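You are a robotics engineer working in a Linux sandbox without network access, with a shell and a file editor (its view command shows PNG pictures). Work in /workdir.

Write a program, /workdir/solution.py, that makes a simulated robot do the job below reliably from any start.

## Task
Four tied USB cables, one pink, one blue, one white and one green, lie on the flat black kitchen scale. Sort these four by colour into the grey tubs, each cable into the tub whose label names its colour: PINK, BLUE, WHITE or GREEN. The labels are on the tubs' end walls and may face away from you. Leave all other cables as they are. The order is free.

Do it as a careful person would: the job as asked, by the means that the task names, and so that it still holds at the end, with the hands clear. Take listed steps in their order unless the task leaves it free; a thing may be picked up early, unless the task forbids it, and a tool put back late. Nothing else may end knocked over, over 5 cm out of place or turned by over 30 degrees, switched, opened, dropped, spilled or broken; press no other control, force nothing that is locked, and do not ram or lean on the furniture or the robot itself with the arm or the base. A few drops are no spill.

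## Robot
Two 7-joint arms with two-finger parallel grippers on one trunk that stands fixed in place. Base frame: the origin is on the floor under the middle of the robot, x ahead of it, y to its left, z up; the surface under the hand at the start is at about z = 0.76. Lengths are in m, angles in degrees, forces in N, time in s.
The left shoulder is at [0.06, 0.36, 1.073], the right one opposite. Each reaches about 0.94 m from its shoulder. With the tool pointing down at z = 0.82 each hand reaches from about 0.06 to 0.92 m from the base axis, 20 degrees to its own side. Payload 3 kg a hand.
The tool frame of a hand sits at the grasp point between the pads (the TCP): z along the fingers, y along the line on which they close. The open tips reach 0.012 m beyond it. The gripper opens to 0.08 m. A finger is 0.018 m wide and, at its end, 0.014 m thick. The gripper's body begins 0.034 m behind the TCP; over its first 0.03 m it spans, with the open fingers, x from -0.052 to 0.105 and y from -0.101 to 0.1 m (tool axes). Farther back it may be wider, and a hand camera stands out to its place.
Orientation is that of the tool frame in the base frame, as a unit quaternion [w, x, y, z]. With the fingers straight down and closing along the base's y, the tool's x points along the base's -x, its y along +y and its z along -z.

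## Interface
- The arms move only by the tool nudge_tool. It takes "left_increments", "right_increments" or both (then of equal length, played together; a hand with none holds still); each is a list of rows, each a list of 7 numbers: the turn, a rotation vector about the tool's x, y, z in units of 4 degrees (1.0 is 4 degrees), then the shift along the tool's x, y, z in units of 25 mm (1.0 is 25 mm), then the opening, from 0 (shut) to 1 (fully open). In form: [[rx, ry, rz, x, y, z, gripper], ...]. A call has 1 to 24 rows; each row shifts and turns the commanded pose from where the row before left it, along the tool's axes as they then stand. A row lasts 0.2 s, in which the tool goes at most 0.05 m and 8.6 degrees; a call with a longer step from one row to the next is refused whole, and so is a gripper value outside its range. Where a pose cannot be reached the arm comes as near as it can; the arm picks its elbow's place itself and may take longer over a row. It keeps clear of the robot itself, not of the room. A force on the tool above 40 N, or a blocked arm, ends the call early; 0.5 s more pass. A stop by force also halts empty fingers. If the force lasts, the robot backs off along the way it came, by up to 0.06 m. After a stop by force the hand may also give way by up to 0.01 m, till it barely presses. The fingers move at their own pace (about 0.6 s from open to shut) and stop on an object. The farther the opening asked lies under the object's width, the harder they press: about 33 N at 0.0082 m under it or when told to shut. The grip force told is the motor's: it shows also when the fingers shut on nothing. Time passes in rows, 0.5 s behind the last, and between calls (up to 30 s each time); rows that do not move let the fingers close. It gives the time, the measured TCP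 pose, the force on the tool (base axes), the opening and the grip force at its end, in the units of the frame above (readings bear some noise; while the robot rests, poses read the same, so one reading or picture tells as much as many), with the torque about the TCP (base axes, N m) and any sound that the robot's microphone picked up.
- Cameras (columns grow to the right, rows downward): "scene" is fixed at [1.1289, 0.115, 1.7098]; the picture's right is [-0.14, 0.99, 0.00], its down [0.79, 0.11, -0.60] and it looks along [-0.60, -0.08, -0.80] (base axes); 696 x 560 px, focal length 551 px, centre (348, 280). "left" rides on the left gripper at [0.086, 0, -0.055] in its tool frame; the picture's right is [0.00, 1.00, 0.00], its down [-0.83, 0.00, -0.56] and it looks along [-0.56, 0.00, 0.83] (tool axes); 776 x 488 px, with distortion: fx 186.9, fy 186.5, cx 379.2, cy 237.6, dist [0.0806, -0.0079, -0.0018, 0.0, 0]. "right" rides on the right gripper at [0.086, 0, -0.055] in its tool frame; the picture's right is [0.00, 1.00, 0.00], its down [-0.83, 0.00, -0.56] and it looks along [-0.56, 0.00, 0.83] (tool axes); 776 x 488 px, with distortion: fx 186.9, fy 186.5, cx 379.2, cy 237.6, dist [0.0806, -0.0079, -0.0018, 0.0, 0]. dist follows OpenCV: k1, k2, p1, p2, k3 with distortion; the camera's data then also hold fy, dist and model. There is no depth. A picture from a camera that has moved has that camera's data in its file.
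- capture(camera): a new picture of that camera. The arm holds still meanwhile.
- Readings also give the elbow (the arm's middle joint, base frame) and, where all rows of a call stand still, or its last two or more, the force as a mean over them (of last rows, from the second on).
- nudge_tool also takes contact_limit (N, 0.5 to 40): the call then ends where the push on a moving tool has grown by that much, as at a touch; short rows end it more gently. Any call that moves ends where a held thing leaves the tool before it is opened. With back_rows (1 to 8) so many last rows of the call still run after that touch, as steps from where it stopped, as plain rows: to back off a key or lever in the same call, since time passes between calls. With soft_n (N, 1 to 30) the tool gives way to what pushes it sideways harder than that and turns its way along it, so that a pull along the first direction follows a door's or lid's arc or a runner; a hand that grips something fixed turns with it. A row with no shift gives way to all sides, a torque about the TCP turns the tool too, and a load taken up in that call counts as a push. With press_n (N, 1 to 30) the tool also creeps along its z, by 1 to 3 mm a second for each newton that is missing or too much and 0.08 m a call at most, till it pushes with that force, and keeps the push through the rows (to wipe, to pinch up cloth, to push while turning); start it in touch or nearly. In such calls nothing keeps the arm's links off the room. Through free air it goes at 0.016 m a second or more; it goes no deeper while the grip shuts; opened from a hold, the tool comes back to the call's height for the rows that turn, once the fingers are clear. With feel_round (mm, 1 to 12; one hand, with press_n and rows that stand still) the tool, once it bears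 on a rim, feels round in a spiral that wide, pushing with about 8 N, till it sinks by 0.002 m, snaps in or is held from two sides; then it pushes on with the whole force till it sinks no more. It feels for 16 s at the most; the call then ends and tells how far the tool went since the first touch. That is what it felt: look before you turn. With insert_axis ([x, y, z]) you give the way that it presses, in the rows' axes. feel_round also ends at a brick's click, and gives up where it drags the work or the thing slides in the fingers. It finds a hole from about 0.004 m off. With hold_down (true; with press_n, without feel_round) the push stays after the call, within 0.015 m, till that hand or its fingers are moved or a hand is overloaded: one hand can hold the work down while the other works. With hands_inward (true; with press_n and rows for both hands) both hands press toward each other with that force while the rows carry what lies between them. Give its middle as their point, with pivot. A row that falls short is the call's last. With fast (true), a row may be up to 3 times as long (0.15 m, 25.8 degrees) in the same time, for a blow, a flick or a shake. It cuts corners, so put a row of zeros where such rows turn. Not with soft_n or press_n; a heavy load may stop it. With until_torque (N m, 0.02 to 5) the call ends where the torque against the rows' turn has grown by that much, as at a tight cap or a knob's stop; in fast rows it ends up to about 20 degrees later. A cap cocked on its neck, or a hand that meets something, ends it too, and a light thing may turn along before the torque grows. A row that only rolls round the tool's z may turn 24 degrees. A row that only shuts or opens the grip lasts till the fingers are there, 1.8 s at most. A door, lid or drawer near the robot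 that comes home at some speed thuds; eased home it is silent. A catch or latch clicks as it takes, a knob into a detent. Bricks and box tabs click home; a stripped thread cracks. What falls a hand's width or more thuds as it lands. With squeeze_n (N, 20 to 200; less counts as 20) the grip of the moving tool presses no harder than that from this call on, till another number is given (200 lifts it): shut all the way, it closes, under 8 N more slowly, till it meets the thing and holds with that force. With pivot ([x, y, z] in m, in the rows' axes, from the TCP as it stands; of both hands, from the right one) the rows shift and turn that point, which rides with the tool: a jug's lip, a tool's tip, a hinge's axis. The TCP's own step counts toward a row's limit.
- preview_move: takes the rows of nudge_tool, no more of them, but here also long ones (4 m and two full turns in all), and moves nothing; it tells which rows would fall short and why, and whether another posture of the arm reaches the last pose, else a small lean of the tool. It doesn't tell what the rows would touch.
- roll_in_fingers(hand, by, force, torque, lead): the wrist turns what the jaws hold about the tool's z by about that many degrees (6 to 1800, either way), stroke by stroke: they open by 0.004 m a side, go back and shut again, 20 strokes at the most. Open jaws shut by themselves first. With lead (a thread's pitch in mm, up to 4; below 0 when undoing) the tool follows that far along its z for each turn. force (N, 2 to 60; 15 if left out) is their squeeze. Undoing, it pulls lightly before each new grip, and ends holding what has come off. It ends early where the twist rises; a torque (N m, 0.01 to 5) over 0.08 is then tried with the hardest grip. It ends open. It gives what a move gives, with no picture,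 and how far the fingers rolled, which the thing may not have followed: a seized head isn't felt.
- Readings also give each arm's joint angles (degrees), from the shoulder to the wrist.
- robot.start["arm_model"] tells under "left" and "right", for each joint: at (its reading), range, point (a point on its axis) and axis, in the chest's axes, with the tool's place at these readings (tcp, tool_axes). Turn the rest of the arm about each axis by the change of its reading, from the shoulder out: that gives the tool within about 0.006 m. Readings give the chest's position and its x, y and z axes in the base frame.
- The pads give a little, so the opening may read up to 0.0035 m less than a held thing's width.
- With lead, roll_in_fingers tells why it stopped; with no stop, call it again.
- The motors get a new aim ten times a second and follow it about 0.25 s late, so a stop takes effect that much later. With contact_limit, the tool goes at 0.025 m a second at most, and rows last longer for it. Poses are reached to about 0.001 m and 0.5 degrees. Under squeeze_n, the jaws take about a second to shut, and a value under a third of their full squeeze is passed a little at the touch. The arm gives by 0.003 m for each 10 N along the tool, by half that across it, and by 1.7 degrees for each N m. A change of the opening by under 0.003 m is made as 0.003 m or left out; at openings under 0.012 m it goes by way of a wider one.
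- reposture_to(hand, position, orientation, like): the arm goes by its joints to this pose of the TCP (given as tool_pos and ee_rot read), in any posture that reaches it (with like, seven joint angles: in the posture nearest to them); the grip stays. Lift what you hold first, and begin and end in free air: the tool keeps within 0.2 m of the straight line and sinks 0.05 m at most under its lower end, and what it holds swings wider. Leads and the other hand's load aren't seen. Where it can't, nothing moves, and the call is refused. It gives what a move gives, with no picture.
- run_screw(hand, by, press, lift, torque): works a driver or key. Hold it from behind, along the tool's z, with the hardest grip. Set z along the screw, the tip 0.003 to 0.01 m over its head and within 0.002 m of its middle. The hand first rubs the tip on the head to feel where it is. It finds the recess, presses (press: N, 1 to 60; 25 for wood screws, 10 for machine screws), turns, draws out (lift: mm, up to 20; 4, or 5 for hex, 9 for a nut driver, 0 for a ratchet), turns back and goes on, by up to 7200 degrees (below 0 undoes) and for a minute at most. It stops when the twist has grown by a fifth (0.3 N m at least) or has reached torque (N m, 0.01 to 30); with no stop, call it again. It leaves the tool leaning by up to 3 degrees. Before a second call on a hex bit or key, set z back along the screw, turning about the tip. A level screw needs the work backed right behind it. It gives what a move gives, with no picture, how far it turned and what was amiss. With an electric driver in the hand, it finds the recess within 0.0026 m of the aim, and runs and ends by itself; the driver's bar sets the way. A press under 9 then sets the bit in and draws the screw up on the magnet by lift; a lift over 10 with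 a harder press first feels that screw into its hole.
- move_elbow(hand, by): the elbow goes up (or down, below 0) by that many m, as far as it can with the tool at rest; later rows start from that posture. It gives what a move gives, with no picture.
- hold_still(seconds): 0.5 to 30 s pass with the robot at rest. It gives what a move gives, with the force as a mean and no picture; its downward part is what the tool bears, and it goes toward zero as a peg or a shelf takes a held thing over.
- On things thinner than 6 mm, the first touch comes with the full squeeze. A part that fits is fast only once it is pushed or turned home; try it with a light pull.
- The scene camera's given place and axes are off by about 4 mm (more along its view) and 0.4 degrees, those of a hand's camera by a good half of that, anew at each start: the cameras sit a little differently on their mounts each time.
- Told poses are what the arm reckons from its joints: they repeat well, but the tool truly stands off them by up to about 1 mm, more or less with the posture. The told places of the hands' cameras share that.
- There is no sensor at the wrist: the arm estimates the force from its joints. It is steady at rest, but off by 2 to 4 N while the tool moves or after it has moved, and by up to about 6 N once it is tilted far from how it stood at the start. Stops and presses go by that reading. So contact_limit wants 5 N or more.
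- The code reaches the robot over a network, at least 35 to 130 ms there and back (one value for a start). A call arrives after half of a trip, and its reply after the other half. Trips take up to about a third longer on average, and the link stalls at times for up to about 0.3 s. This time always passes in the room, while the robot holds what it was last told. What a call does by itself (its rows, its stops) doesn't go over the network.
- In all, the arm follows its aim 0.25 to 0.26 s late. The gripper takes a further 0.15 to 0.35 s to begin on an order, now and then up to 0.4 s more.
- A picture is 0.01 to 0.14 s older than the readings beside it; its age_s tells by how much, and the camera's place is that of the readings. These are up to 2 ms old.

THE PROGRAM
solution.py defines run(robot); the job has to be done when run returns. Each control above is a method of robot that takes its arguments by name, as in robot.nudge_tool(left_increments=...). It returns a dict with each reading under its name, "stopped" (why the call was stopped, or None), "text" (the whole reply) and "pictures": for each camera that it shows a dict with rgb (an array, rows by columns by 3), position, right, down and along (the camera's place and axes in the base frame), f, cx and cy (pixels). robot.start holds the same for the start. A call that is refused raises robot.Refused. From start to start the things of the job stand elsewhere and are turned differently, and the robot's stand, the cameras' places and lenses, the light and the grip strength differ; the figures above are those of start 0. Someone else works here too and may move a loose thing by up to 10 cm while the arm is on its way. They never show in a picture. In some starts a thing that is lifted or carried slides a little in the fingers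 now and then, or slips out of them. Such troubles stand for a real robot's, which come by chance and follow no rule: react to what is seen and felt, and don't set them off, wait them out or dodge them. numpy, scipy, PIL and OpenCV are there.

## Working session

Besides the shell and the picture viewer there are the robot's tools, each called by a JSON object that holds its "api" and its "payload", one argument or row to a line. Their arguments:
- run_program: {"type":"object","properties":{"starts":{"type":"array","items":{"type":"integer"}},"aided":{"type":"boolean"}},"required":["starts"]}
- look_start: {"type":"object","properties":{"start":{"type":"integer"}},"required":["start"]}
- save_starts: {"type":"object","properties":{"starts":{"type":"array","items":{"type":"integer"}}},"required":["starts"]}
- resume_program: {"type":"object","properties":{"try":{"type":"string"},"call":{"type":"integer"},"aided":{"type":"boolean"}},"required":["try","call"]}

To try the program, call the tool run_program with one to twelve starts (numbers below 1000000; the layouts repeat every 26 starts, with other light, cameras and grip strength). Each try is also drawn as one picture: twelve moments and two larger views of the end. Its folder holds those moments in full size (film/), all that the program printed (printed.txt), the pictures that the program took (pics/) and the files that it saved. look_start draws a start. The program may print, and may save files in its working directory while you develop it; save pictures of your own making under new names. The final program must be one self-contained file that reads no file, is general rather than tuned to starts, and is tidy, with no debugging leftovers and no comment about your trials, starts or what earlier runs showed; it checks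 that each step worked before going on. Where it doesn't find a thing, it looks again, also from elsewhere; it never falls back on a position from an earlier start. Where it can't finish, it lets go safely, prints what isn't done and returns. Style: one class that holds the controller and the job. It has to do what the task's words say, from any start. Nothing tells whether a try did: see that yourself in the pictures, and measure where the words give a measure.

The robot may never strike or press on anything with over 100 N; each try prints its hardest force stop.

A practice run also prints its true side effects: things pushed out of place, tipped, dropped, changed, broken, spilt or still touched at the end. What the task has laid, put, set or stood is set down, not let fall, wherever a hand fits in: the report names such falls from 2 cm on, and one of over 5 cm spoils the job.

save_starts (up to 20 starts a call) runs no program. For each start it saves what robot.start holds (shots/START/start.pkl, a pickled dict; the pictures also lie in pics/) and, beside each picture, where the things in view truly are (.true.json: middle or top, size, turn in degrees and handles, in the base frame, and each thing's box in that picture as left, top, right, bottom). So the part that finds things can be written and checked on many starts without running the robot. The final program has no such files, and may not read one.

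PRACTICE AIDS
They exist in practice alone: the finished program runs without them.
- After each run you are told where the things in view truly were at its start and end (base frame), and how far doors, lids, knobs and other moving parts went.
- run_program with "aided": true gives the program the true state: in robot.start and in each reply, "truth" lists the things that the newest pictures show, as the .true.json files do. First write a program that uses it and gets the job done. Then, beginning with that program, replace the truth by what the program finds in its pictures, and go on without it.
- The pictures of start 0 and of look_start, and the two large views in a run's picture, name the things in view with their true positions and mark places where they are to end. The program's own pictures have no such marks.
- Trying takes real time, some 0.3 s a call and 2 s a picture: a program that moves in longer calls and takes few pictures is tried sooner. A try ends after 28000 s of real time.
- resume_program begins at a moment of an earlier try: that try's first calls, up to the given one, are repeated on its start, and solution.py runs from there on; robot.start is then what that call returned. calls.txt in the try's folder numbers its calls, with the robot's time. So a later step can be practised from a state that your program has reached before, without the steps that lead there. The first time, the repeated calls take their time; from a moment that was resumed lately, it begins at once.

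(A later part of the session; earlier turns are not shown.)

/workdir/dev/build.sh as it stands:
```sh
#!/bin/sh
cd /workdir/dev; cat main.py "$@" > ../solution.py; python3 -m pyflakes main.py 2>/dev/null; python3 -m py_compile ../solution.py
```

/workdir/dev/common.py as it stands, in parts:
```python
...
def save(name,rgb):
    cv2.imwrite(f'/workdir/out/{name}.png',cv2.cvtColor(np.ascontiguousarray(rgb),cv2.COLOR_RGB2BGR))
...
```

```bash
cd /workdir/dev; cp main.py main_v2.py; cat harness.py; ./build.sh harness.py
```

```text
import pickle, time
QUIET = ()
class Dev(CableSorter):
    def __init__(s, robot):
        super().__init__(robot); s.log = []; s.T = {t['name']: t for t in robot.start.get('truth', [])}; s.n = 0; s.tag = ('survey', ''); s.lines = []
        for name in ('nudge_tool', 'capture', 'hold_still'): s.spy(name)
    def spy(s, name):
        f = getattr(s.robot, name)
        def g(**kw):
            r = f(**kw); s.n += 1
            if name == 'capture':
                for t in r.get('truth', []):
                    o = s.T.get(t['name'])
                    if o and ('tub' in t['name'] or t['name'] == 'kitchen scale') and apart(o['centre'], t['centre']) > 0.003: s.say('!! moved', t['name'], o['centre'], o['yaw'], t['centre'], t['yaw'])
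                    s.T[t['name']] = t
                c = kw['camera']; p = dict(r['pictures'][c]); p['rgb'] = cv2.imencode('.png', p['rgb'])[1]
                s.log.append(dict(tag=s.tag, n=s.n, cam=c, pic=p, truth=dict(s.T), read={k: v for k, v in s.reading.items() if k not in ('pictures', 'truth')}, holding=c in HANDS and s.holding(c), error=np.median(s.mount_errors.get(c) or [np.zeros(3)], 0)))
            elif r['stopped']:
                h = 'left' if 'left_increments' in kw else 'right'
                s.say('.. stop' if 'contact_limit' in kw else '!! stop', r['stopped'], r[h + '_tool_pos'], r[h + '_opening'])
            return r
        setattr(s.robot, name, g)
    def say(s, *a):
        s.lines.append(' '.join([f"#{s.n} t={s.reading['time_s']:.0f}", str(s.tag)] + [str(np.round(x, 4)) if isinstance(x, (float, np.ndarray, np.floating)) else str(x) for x in a]))
    def move(s, hand, place, yaw=None, **kw):
        n = s.n; ok = super().move(hand, place, yaw, **kw)
        s.say('.. move' if ok or kw else '!! move', hand, place, yaw, 'calls', s.n - n, 'err', (s.tcp(hand) - place) * 1e3, s.reading[hand + '_contact_force'])
        return ok
    def read_labels(s, views):
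        s.tag = ('label', ''); s.say('.. survey', len(views), [(t.place.round(3), t.yaw, round(t.score, 2)) for t in s.tubs], {c: k.place.round(3) for c, k in s.cables.items()})
        super().read_labels(views)
        s.say('.. labels', {c: (round(f, 2), t.place.round(3)) for c, (f, t) in s.labelled.items()})
        for c, (f, t) in s.labelled.items():
            x = s.T.get('tub marked ' + c.upper())
            if f == 0 or x and apart(x['centre'], t.place) > 0.01: s.say('!! label', c, f, t.place, x and x['centre'])
    def follow_tub(s, view, tub):
        ok = super().follow_tub(view, tub)
        xs = [x for n, x in s.T.items() if 'tub' in n]
        if xs:
            x = min(xs, key=lambda x: apart(x['centre'], tub.place)); e, a = apart(x['centre'], tub.place), wrap(x['yaw'] + 90 - tub.yaw, 180)
            s.say('.. tub' if ok and e < 0.006 and abs(a) < 4 else '!! tub', x['name'], ok, e, a)
        else: s.say('.. tub' if ok else '!! tub', ok, tub.place, tub.yaw)
        return ok
    def search_cable(s, hand, colour):
        ok = super().search_cable(hand, colour); s.say('!! search', ok, s.cables[colour].place); return ok
    def locate(s, hand, colour):
        s.tag = ('locate', colour); n = len(s.log); v = super().locate(hand, colour); k = s.cables[colour]; x = s.T.get(colour + ' tied USB cable')
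        s.say('.. locate' if v and len(s.log) - n == 2 else '!! locate', bool(v), len(s.log) - n, k.place, round(k.yaw), x and (x['centre'], x['yaw'], x['tilt']))
        return v
    def pick(s, hand, cable, place, opening):
        s.tag = ('pick', s.tag[1]); r = super().pick(hand, cable, place, opening); d = apart(place, cable.place)
        s.say('.. pick' if r and opening == WIDE and d < .001 else '!! pick', r, 'shift', d, opening, s.reading[hand + '_opening']); return r
    def room_nearby(s, cable):
        g = super().room_nearby(cable); s.say('!! room', cable.place, round(cable.yaw), g); return g
    def slide_free(s, hand, cable):
        s.tag = ('slide', s.tag[1]); return super().slide_free(hand, cable)
    def bring_over(s, hand, colour, tub, z):
        s.tag = ('overtub', colour); n = len(s.log); r = super().bring_over(hand, colour, tub, z); x = s.T.get(colour + ' tied USB cable')
        s.say('.. over' if r and len(s.log) - n == 2 else '!! over', r, len(s.log) - n, s.reading[hand + '_opening'], x and (tool_pose(s.reading, hand)[1].inv().apply(x['centre'] - s.tcp(hand)).round(4), x['tilt'])); return r

def run(robot):
    d = Dev(robot)
    try: d.run()
    finally:
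        pickle.dump(d.log, open('log.pkl', 'wb')); open('trace.txt', 'w').write('\n'.join(d.lines))
        print('\n'.join(l for l in d.lines if '!!' in l and not any(k in l for k in QUIET))); print('calls', d.n, 'pics', len(d.log), 't', d.reading['time_s'])
```

{"api": "run_program", "payload": {
  "starts": [2010],
  "aided": true
}}

```text
start 2010: the program ran to its end; ended at 154 s after 115 calls; force stops 0; side effects: none; picture: runs/020_start2010/film.png
truly, at the start (base frame, m): pink tied USB cable middle [0.545, 0.001, 0.786], turned -90.0 degrees; tub marked PINK middle [0.644, 0.308, 0.782], turned 46.0 degrees; blue tied USB cable middle [0.6, 0.0, 0.785], turned -90.0 degrees; tub marked BLUE middle [0.66, 0.152, 0.782], turned -91.0 degrees; white tied USB cable middle [0.656, 0.001, 0.785], turned -90.0 degrees; tub marked WHITE middle [0.65, -0.18, 0.782], turned -90.0 degrees; green tied USB cable middle [0.711, 0.0, 0.785], turned -90.0 degrees; tub marked GREEN middle [0.658, -0.347, 0.782], turned 117.0 degrees; kitchen scale tare button middle [0.544, -0.055, 0.779], slid to -0.0 (shut 0.0, open 0.002); kitchen scale middle [0.63, 0.0, 0.769], turned -90.0 degrees; glass dipping dish middle [0.85, -0.135, 0.77], turned -90.0 degrees; green small USB plug middle [0.787, -0.034, 0.764], turned -122.0 degrees; soldering iron cord middle [0.895, -0.269, 0.768]; loose orange rubber ring middle [0.857, -0.076, 0.761]; green untied USB cable middle [0.839, 0.0, 0.764]; blue small USB plug middle [0.904, -0.075, 0.764], turned -112.0 degrees
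truly, at the end (base frame, m): pink tied USB cable middle [0.64, 0.308, 0.771], turned -45.0 degrees; tub marked PINK middle [0.644, 0.308, 0.782], turned 46.0 degrees; blue tied USB cable middle [0.66, 0.15, 0.771], turned 0.0 degrees; tub marked BLUE middle [0.66, 0.152, 0.782], turned -91.0 degrees; white tied USB cable middle [0.651, -0.18, 0.771], turned -2.0 degrees; tub marked WHITE middle [0.65, -0.18, 0.782], turned -90.0 degrees; green tied USB cable middle [0.656, -0.344, 0.771], turned -150.0 degrees; tub marked GREEN middle [0.658, -0.347, 0.782], turned 117.0 degrees
truly, parts that move: kitchen scale tare button slides from 0 (shut) to 2 (open) mm: -0 at the start, -0 to -0 on the way, -0 at the end; holder jaw slides from 0 (shut) to 30 (open) mm: -0 at the start, -0 to -0 on the way, -0 at the end
Done: each of the four cables lies in its tub.
#4 t=13 ('label', '') !! tub tub marked GREEN False 0.001 -1.0
calls 115 pics 34 t 154.0
```

```bash
cd /workdir; sed -n 1,48p runs/020_start2010/trace.txt | cut -c1-230; echo; grep -h -A3 "'overtub'.*\.\. over" runs/020_start2010/trace.txt | cut -c1-200 | tail -16; python3 - <<'E'
from PIL import Image
im=Image.new('RGB',(1552,976))
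for k,n in enumerate(['027','029','037','039']):
    im.paste(Image.open(f'/workdir/runs/019_start2010/pics/{n}_left.png'),(776*(k%2),488*(k//2)))
im.save('/tmp/z.png')
E
```

```text
#0 t=0 ('label', '') .. survey 2 [(array([ 0.65 , -0.18 ,  0.805]), np.float64(0.0), np.float32(0.97)), (array([ 0.658, -0.346,  0.805]), np.float64(28.0), np.float32(0.92)), (array([0.642, 0.31 , 0.805]), np.float64(136.0), np.fl
#1 t=6 ('label', '') .. move left [0.5  0.42 1.05] 0 calls 1 err [-0.2 -0.1  0.3] [-0.5, -0.3, 1.1]
#3 t=13 ('label', '') .. move right [ 0.6937 -0.3051  0.85  ] 195.0 calls 2 err [0.5132 0.8145 0.8   ] [2.3, 0.6, -1.7]
#4 t=13 ('label', '') !! tub tub marked GREEN False 0.001 -1.0
#6 t=20 ('label', '') .. move right [ 0.6015 -0.18    0.85  ] 0.0 calls 2 err [-0.5 -1.3  0.4] [3.2, -0.7, -0.6]
#7 t=20 ('label', '') .. tub tub marked WHITE True 0.001 0.0
#7 t=20 ('label', '') .. labels {'pink': (np.float32(0.85), array([0.642, 0.31 , 0.805])), 'blue': (np.float32(0.9), array([0.658, 0.152, 0.805])), 'green': (np.float32(0.85), array([ 0.658, -0.346,  0.805])), 'white': (np.float32
#8 t=21 ('label', '') .. move right [ 0.601  -0.1813  0.89  ] None calls 1 err [ 0.3 -0.1 -0.2] [-0.1, 0.7, -1.1]
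#9 t=23 ('label', '') .. move right [ 0.5  -0.42  1.05] 0 calls 1 err [-0.3  1.3  1.3] [1.1, 0.6, -1.6]
#10 t=27 ('locate', 'pink') .. move left [ 0.547  -0.0404  0.89  ] -91.3386 calls 1 err [-0.2761 -0.6731  0.1   ] [-0.7, -0.6, 0.3]
#12 t=28 ('locate', 'pink') .. move left [ 5.489e-01 -1.000e-04  8.350e-01] -89.342 calls 1 err [ 0.4456  0.4447 -0.9   ] [-0.8, -1.7, 0.2]
#13 t=28 ('locate', 'pink') .. locate True 2 [5.486e-01 2.000e-04 7.913e-01] -89 ([0.545, 0.001, 0.786], -90.0, 1)
#14 t=29 ('pick', 'pink') .. move left [5.486e-01 2.000e-04 8.341e-01] -89.342 calls 1 err [-0.2865 -0.3929  0.6   ] [-0.7, -0.5, 0.4]
#15 t=32 ('pick', 'pink') .. move left [5.486e-01 2.000e-04 7.915e-01] -89.342 calls 1 err [0.6135 0.2071 0.    ] [-0.7, -1.1, 0.2]
#16 t=33 ('pick', 'pink') .. pick 0.0137 shift 0.0 0.04 0.019
#17 t=34 ('pick', 'pink') .. move left [5.491e-01 6.000e-04 8.487e-01] None calls 1 err [-0.5 -0.5  0.2] [-0.4, 0.1, -0.2]
#18 t=36 ('overtub', 'pink') .. move left [0.642  0.31   0.8487] None calls 1 err [ 0.7 -0.4  0. ] [-1.3, -1.6, -0.1]
#19 t=38 ('overtub', 'pink') .. move left [0.642  0.31   0.8487] -44.0 calls 1 err [ 0.3  0.  -0.4] [-0.5, -1.4, 0.0]
#20 t=38 ('overtub', 'pink') .. tub tub marked PINK True 0.0022 0.0
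#21 t=39 ('overtub', 'pink') .. move left [0.642  0.309  0.8487] -44.0 calls 1 err [ 0.2 -0.1  0. ] [-0.1, -0.6, -0.1]
#22 t=39 ('overtub', 'pink') .. tub tub marked PINK True 0.0014 0.0
#23 t=40 ('overtub', 'pink') .. move left [0.643  0.309  0.8487] -44.0 calls 1 err [-0.1  0.5 -0.1] [-0.3, -1.3, -0.4]
#23 t=40 ('overtub', 'pink') .. over True 2 0.019 (array([ 0.0004, -0.0038,  0.0056]), 1)
#24 t=40 ('overtub', 'pink') .. stop stopped in row 2 (left hand): the force on the tool changed by as much as was asked; the commanded pose now lies on the row's line, as far along as the tool got [0.6427, 0.3091, 0.7766] 0.019
#24 t=44 ('overtub', 'pink') .. move left [0.6429 0.3095 0.774 ] None calls 1 err [-0.2 -0.4  2.6] [-1.4, -0.3, 0.1]
#26 t=46 ('overtub', 'pink') .. move left [0.6427 0.3091 0.835 ] None calls 1 err [ 0.1 -0.2 -0.4] [0.3, -1.2, 0.3]
#27 t=48 ('locate', 'pink') .. move left [0.6724 0.2811 0.89  ] -43.9005 calls 1 err [-0.1423  0.0297  0.3   ] [-1.4, -1.2, 0.6]
#29 t=50 ('locate', 'pink') .. move left [0.6428 0.3094 0.835 ] -44.9287 calls 1 err [ 0.162 -0.551  0.2  ] [0.0, -0.2, -0.3]
#30 t=50 ('locate', 'pink') .. locate True 2 [0.6424 0.3093 0.7772] 135 ([0.64, 0.308, 0.771], -45.0, 0)
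#30 t=50 ('locate', 'pink') .. tub tub marked PINK True 0.001 0.0
#31 t=54 ('locate', 'blue') .. move left [ 0.6012 -0.0408  0.89  ] -88.5737 calls 1 err [-1.1712  1.4575 -0.8   ] [-0.7, -0.2, 1.1]
#33 t=55 ('locate', 'blue') .. move left [6.03e-01 3.00e-04 8.35e-01] -90.931 calls 1 err [ 0.4244 -0.0701  0.3   ] [-0.6, -0.8, 0.8]
#34 t=55 ('locate', 'blue') .. locate True 2 [0.6028 0.0011 0.7931] -91 ([0.6, 0.0, 0.785], -90.0, 0)
#35 t=56 ('pick', 'blue') .. move left [0.6028 0.0011 0.8353] -90.931 calls 1 err [-0.8001 -0.8114  0.    ] [-1.0, -1.2, -0.1]
#36 t=59 ('pick', 'blue') .. move left [0.6028 0.0011 0.7915] -90.931 calls 1 err [ 0.8999 -0.3114 -0.6   ] [-0.1, -1.6, 0.5]
#37 t=60 ('pick', 'blue') .. pick 0.013 shift 0.0 0.04 0.0187
#38 t=61 ('pick', 'blue') .. move left [6.037e-01 8.000e-04 8.480e-01] None calls 1 err [-0.6  0.8  0.8] [-1.0, -0.9, 0.5]
#39 t=63 ('overtub', 'blue') .. move left [0.658 0.152 0.848] None calls 1 err [-0.7 -0.8  0.3] [0.0, -0.2, 0.1]
#40 t=66 ('overtub', 'blue') .. move left [0.658 0.152 0.848] -1.0 calls 1 err [ 0.6  0.1 -0.3] [-1.1, -0.8, 0.4]
#41 t=66 ('overtub', 'blue') .. tub tub marked BLUE True 0.001 -1.0
#42 t=67 ('overtub', 'blue') .. move left [0.659 0.152 0.848] 0.0 calls 1 err [-0.2  1.2  0.5] [-0.2, -0.7, -0.3]
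#43 t=67 ('overtub', 'blue') .. tub tub marked BLUE True 0.0014 -1.0
#44 t=68 ('overtub', 'blue') .. move left [0.659 0.153 0.848] 0.0 calls 1 err [-0.2  0.2  0.3] [-0.3, -0.8, -0.3]
#44 t=68 ('overtub', 'blue') .. over True 2 0.0187 (array([-0.0002, -0.0022,  0.0063]), 0)
#45 t=68 ('overtub', 'blue') .. stop stopped in row 2 (left hand): the force on the tool changed by as much as was asked; the commanded pose now lies on the row's line, as far along as the tool got [0.6594, 0.1522, 0.7771] 0.0187
#45 t=72 ('overtub', 'blue') .. move left [0.6588 0.1532 0.774 ] None calls 1 err [ 0.6 -1.   3.1] [0.6, 0.0, 1.2]
#47 t=74 ('overtub', 'blue') .. move left [0.6593 0.1522 0.835 ] None calls 1 err [-0.8  0.4 -0.2] [0.3, 0.1, -0.7]
#48 t=75 ('locate', 'blue') .. move left [0.6998 0.1533 0.89  ] 0.1144 calls 1 err [-0.0999  0.0182  0.3   ] [0.8, -1.0, 0.5]

#26 t=46 ('overtub', 'pink') .. move left [0.6427 0.3091 0.835 ] None calls 1 err [ 0.1 -0.2 -0.4] [0.3, -1.2, 0.3]
--
#44 t=68 ('overtub', 'blue') .. over True 2 0.0187 (array([-0.0002, -0.0022,  0.0063]), 0)
#45 t=68 ('overtub', 'blue') .. stop stopped in row 2 (left hand): the force on the tool changed by as much as was asked; the commanded pose now lies on the row's line, as far along as the tool got [0
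#45 t=72 ('overtub', 'blue') .. move left [0.6588 0.1532 0.774 ] None calls 1 err [ 0.6 -1.   3.1] [0.6, 0.0, 1.2]
#47 t=74 ('overtub', 'blue') .. move left [0.6593 0.1522 0.835 ] None calls 1 err [-0.8  0.4 -0.2] [0.3, 0.1, -0.7]
--
#67 t=97 ('overtub', 'green') .. over True 2 0.0192 (array([0.0002, 0.0007, 0.0074]), 0)
#68 t=97 ('overtub', 'green') .. stop stopped in row 2 (right hand): the force on the tool changed by as much as was asked; the commanded pose now lies on the row's line, as far along as the tool got 
#68 t=101 ('overtub', 'green') .. move right [ 0.6565 -0.3455  0.774 ] None calls 1 err [ 0.4 -0.1  4.1] [1.3, -0.7, 0.4]
#70 t=103 ('overtub', 'green') .. move right [ 0.6569 -0.3455  0.835 ] None calls 1 err [-0.4  0.1 -0.6] [0.2, -0.2, -2.5]
--
#88 t=123 ('overtub', 'white') .. over True 2 0.0182 (array([-0.0009,  0.0014,  0.0068]), 0)
#89 t=123 ('overtub', 'white') .. stop stopped in row 2 (right hand): the force on the tool changed by as much as was asked; the commanded pose now lies on the row's line, as far along as the tool got
#89 t=127 ('overtub', 'white') .. move right [ 0.6519 -0.1786  0.774 ] None calls 1 err [0.2 0.4 3.6] [2.0, 0.1, 0.7]
#91 t=129 ('overtub', 'white') .. move right [ 0.6521 -0.1782  0.835 ] None calls 1 err [-0.6 -0.6 -0.2] [2.6, -0.1, -0.8]
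```

View /tmp/z.png

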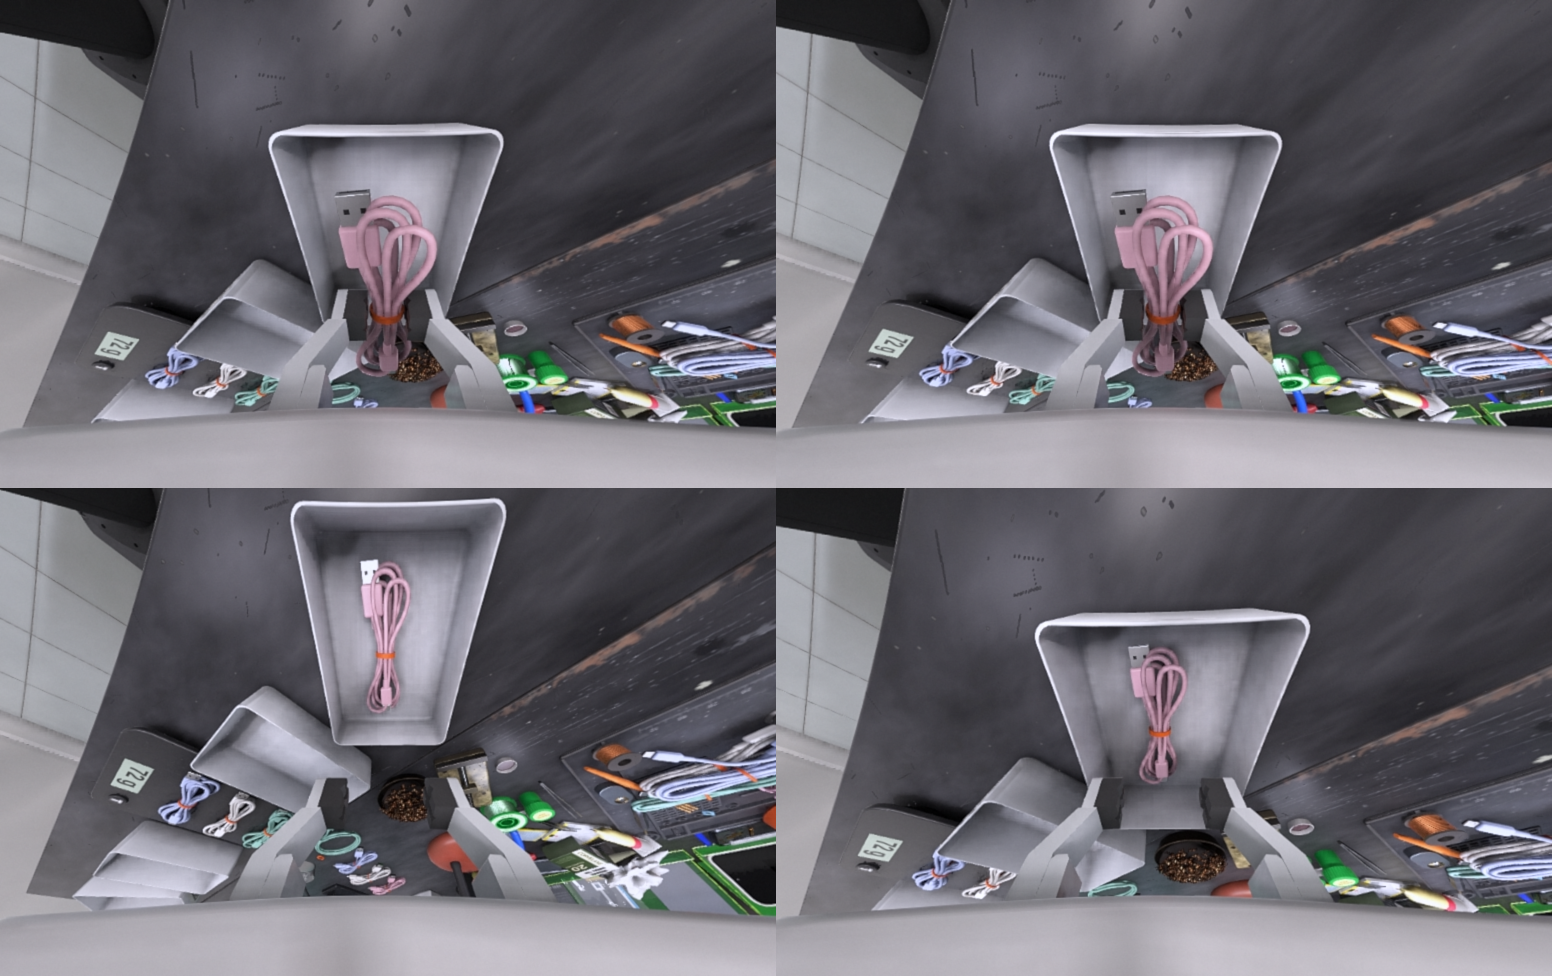

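```bash
cd /workdir/dev; ./build.sh; cmp ../solution.py ../runs/019_start2010/solution.py && echo same
```

```text
same
```

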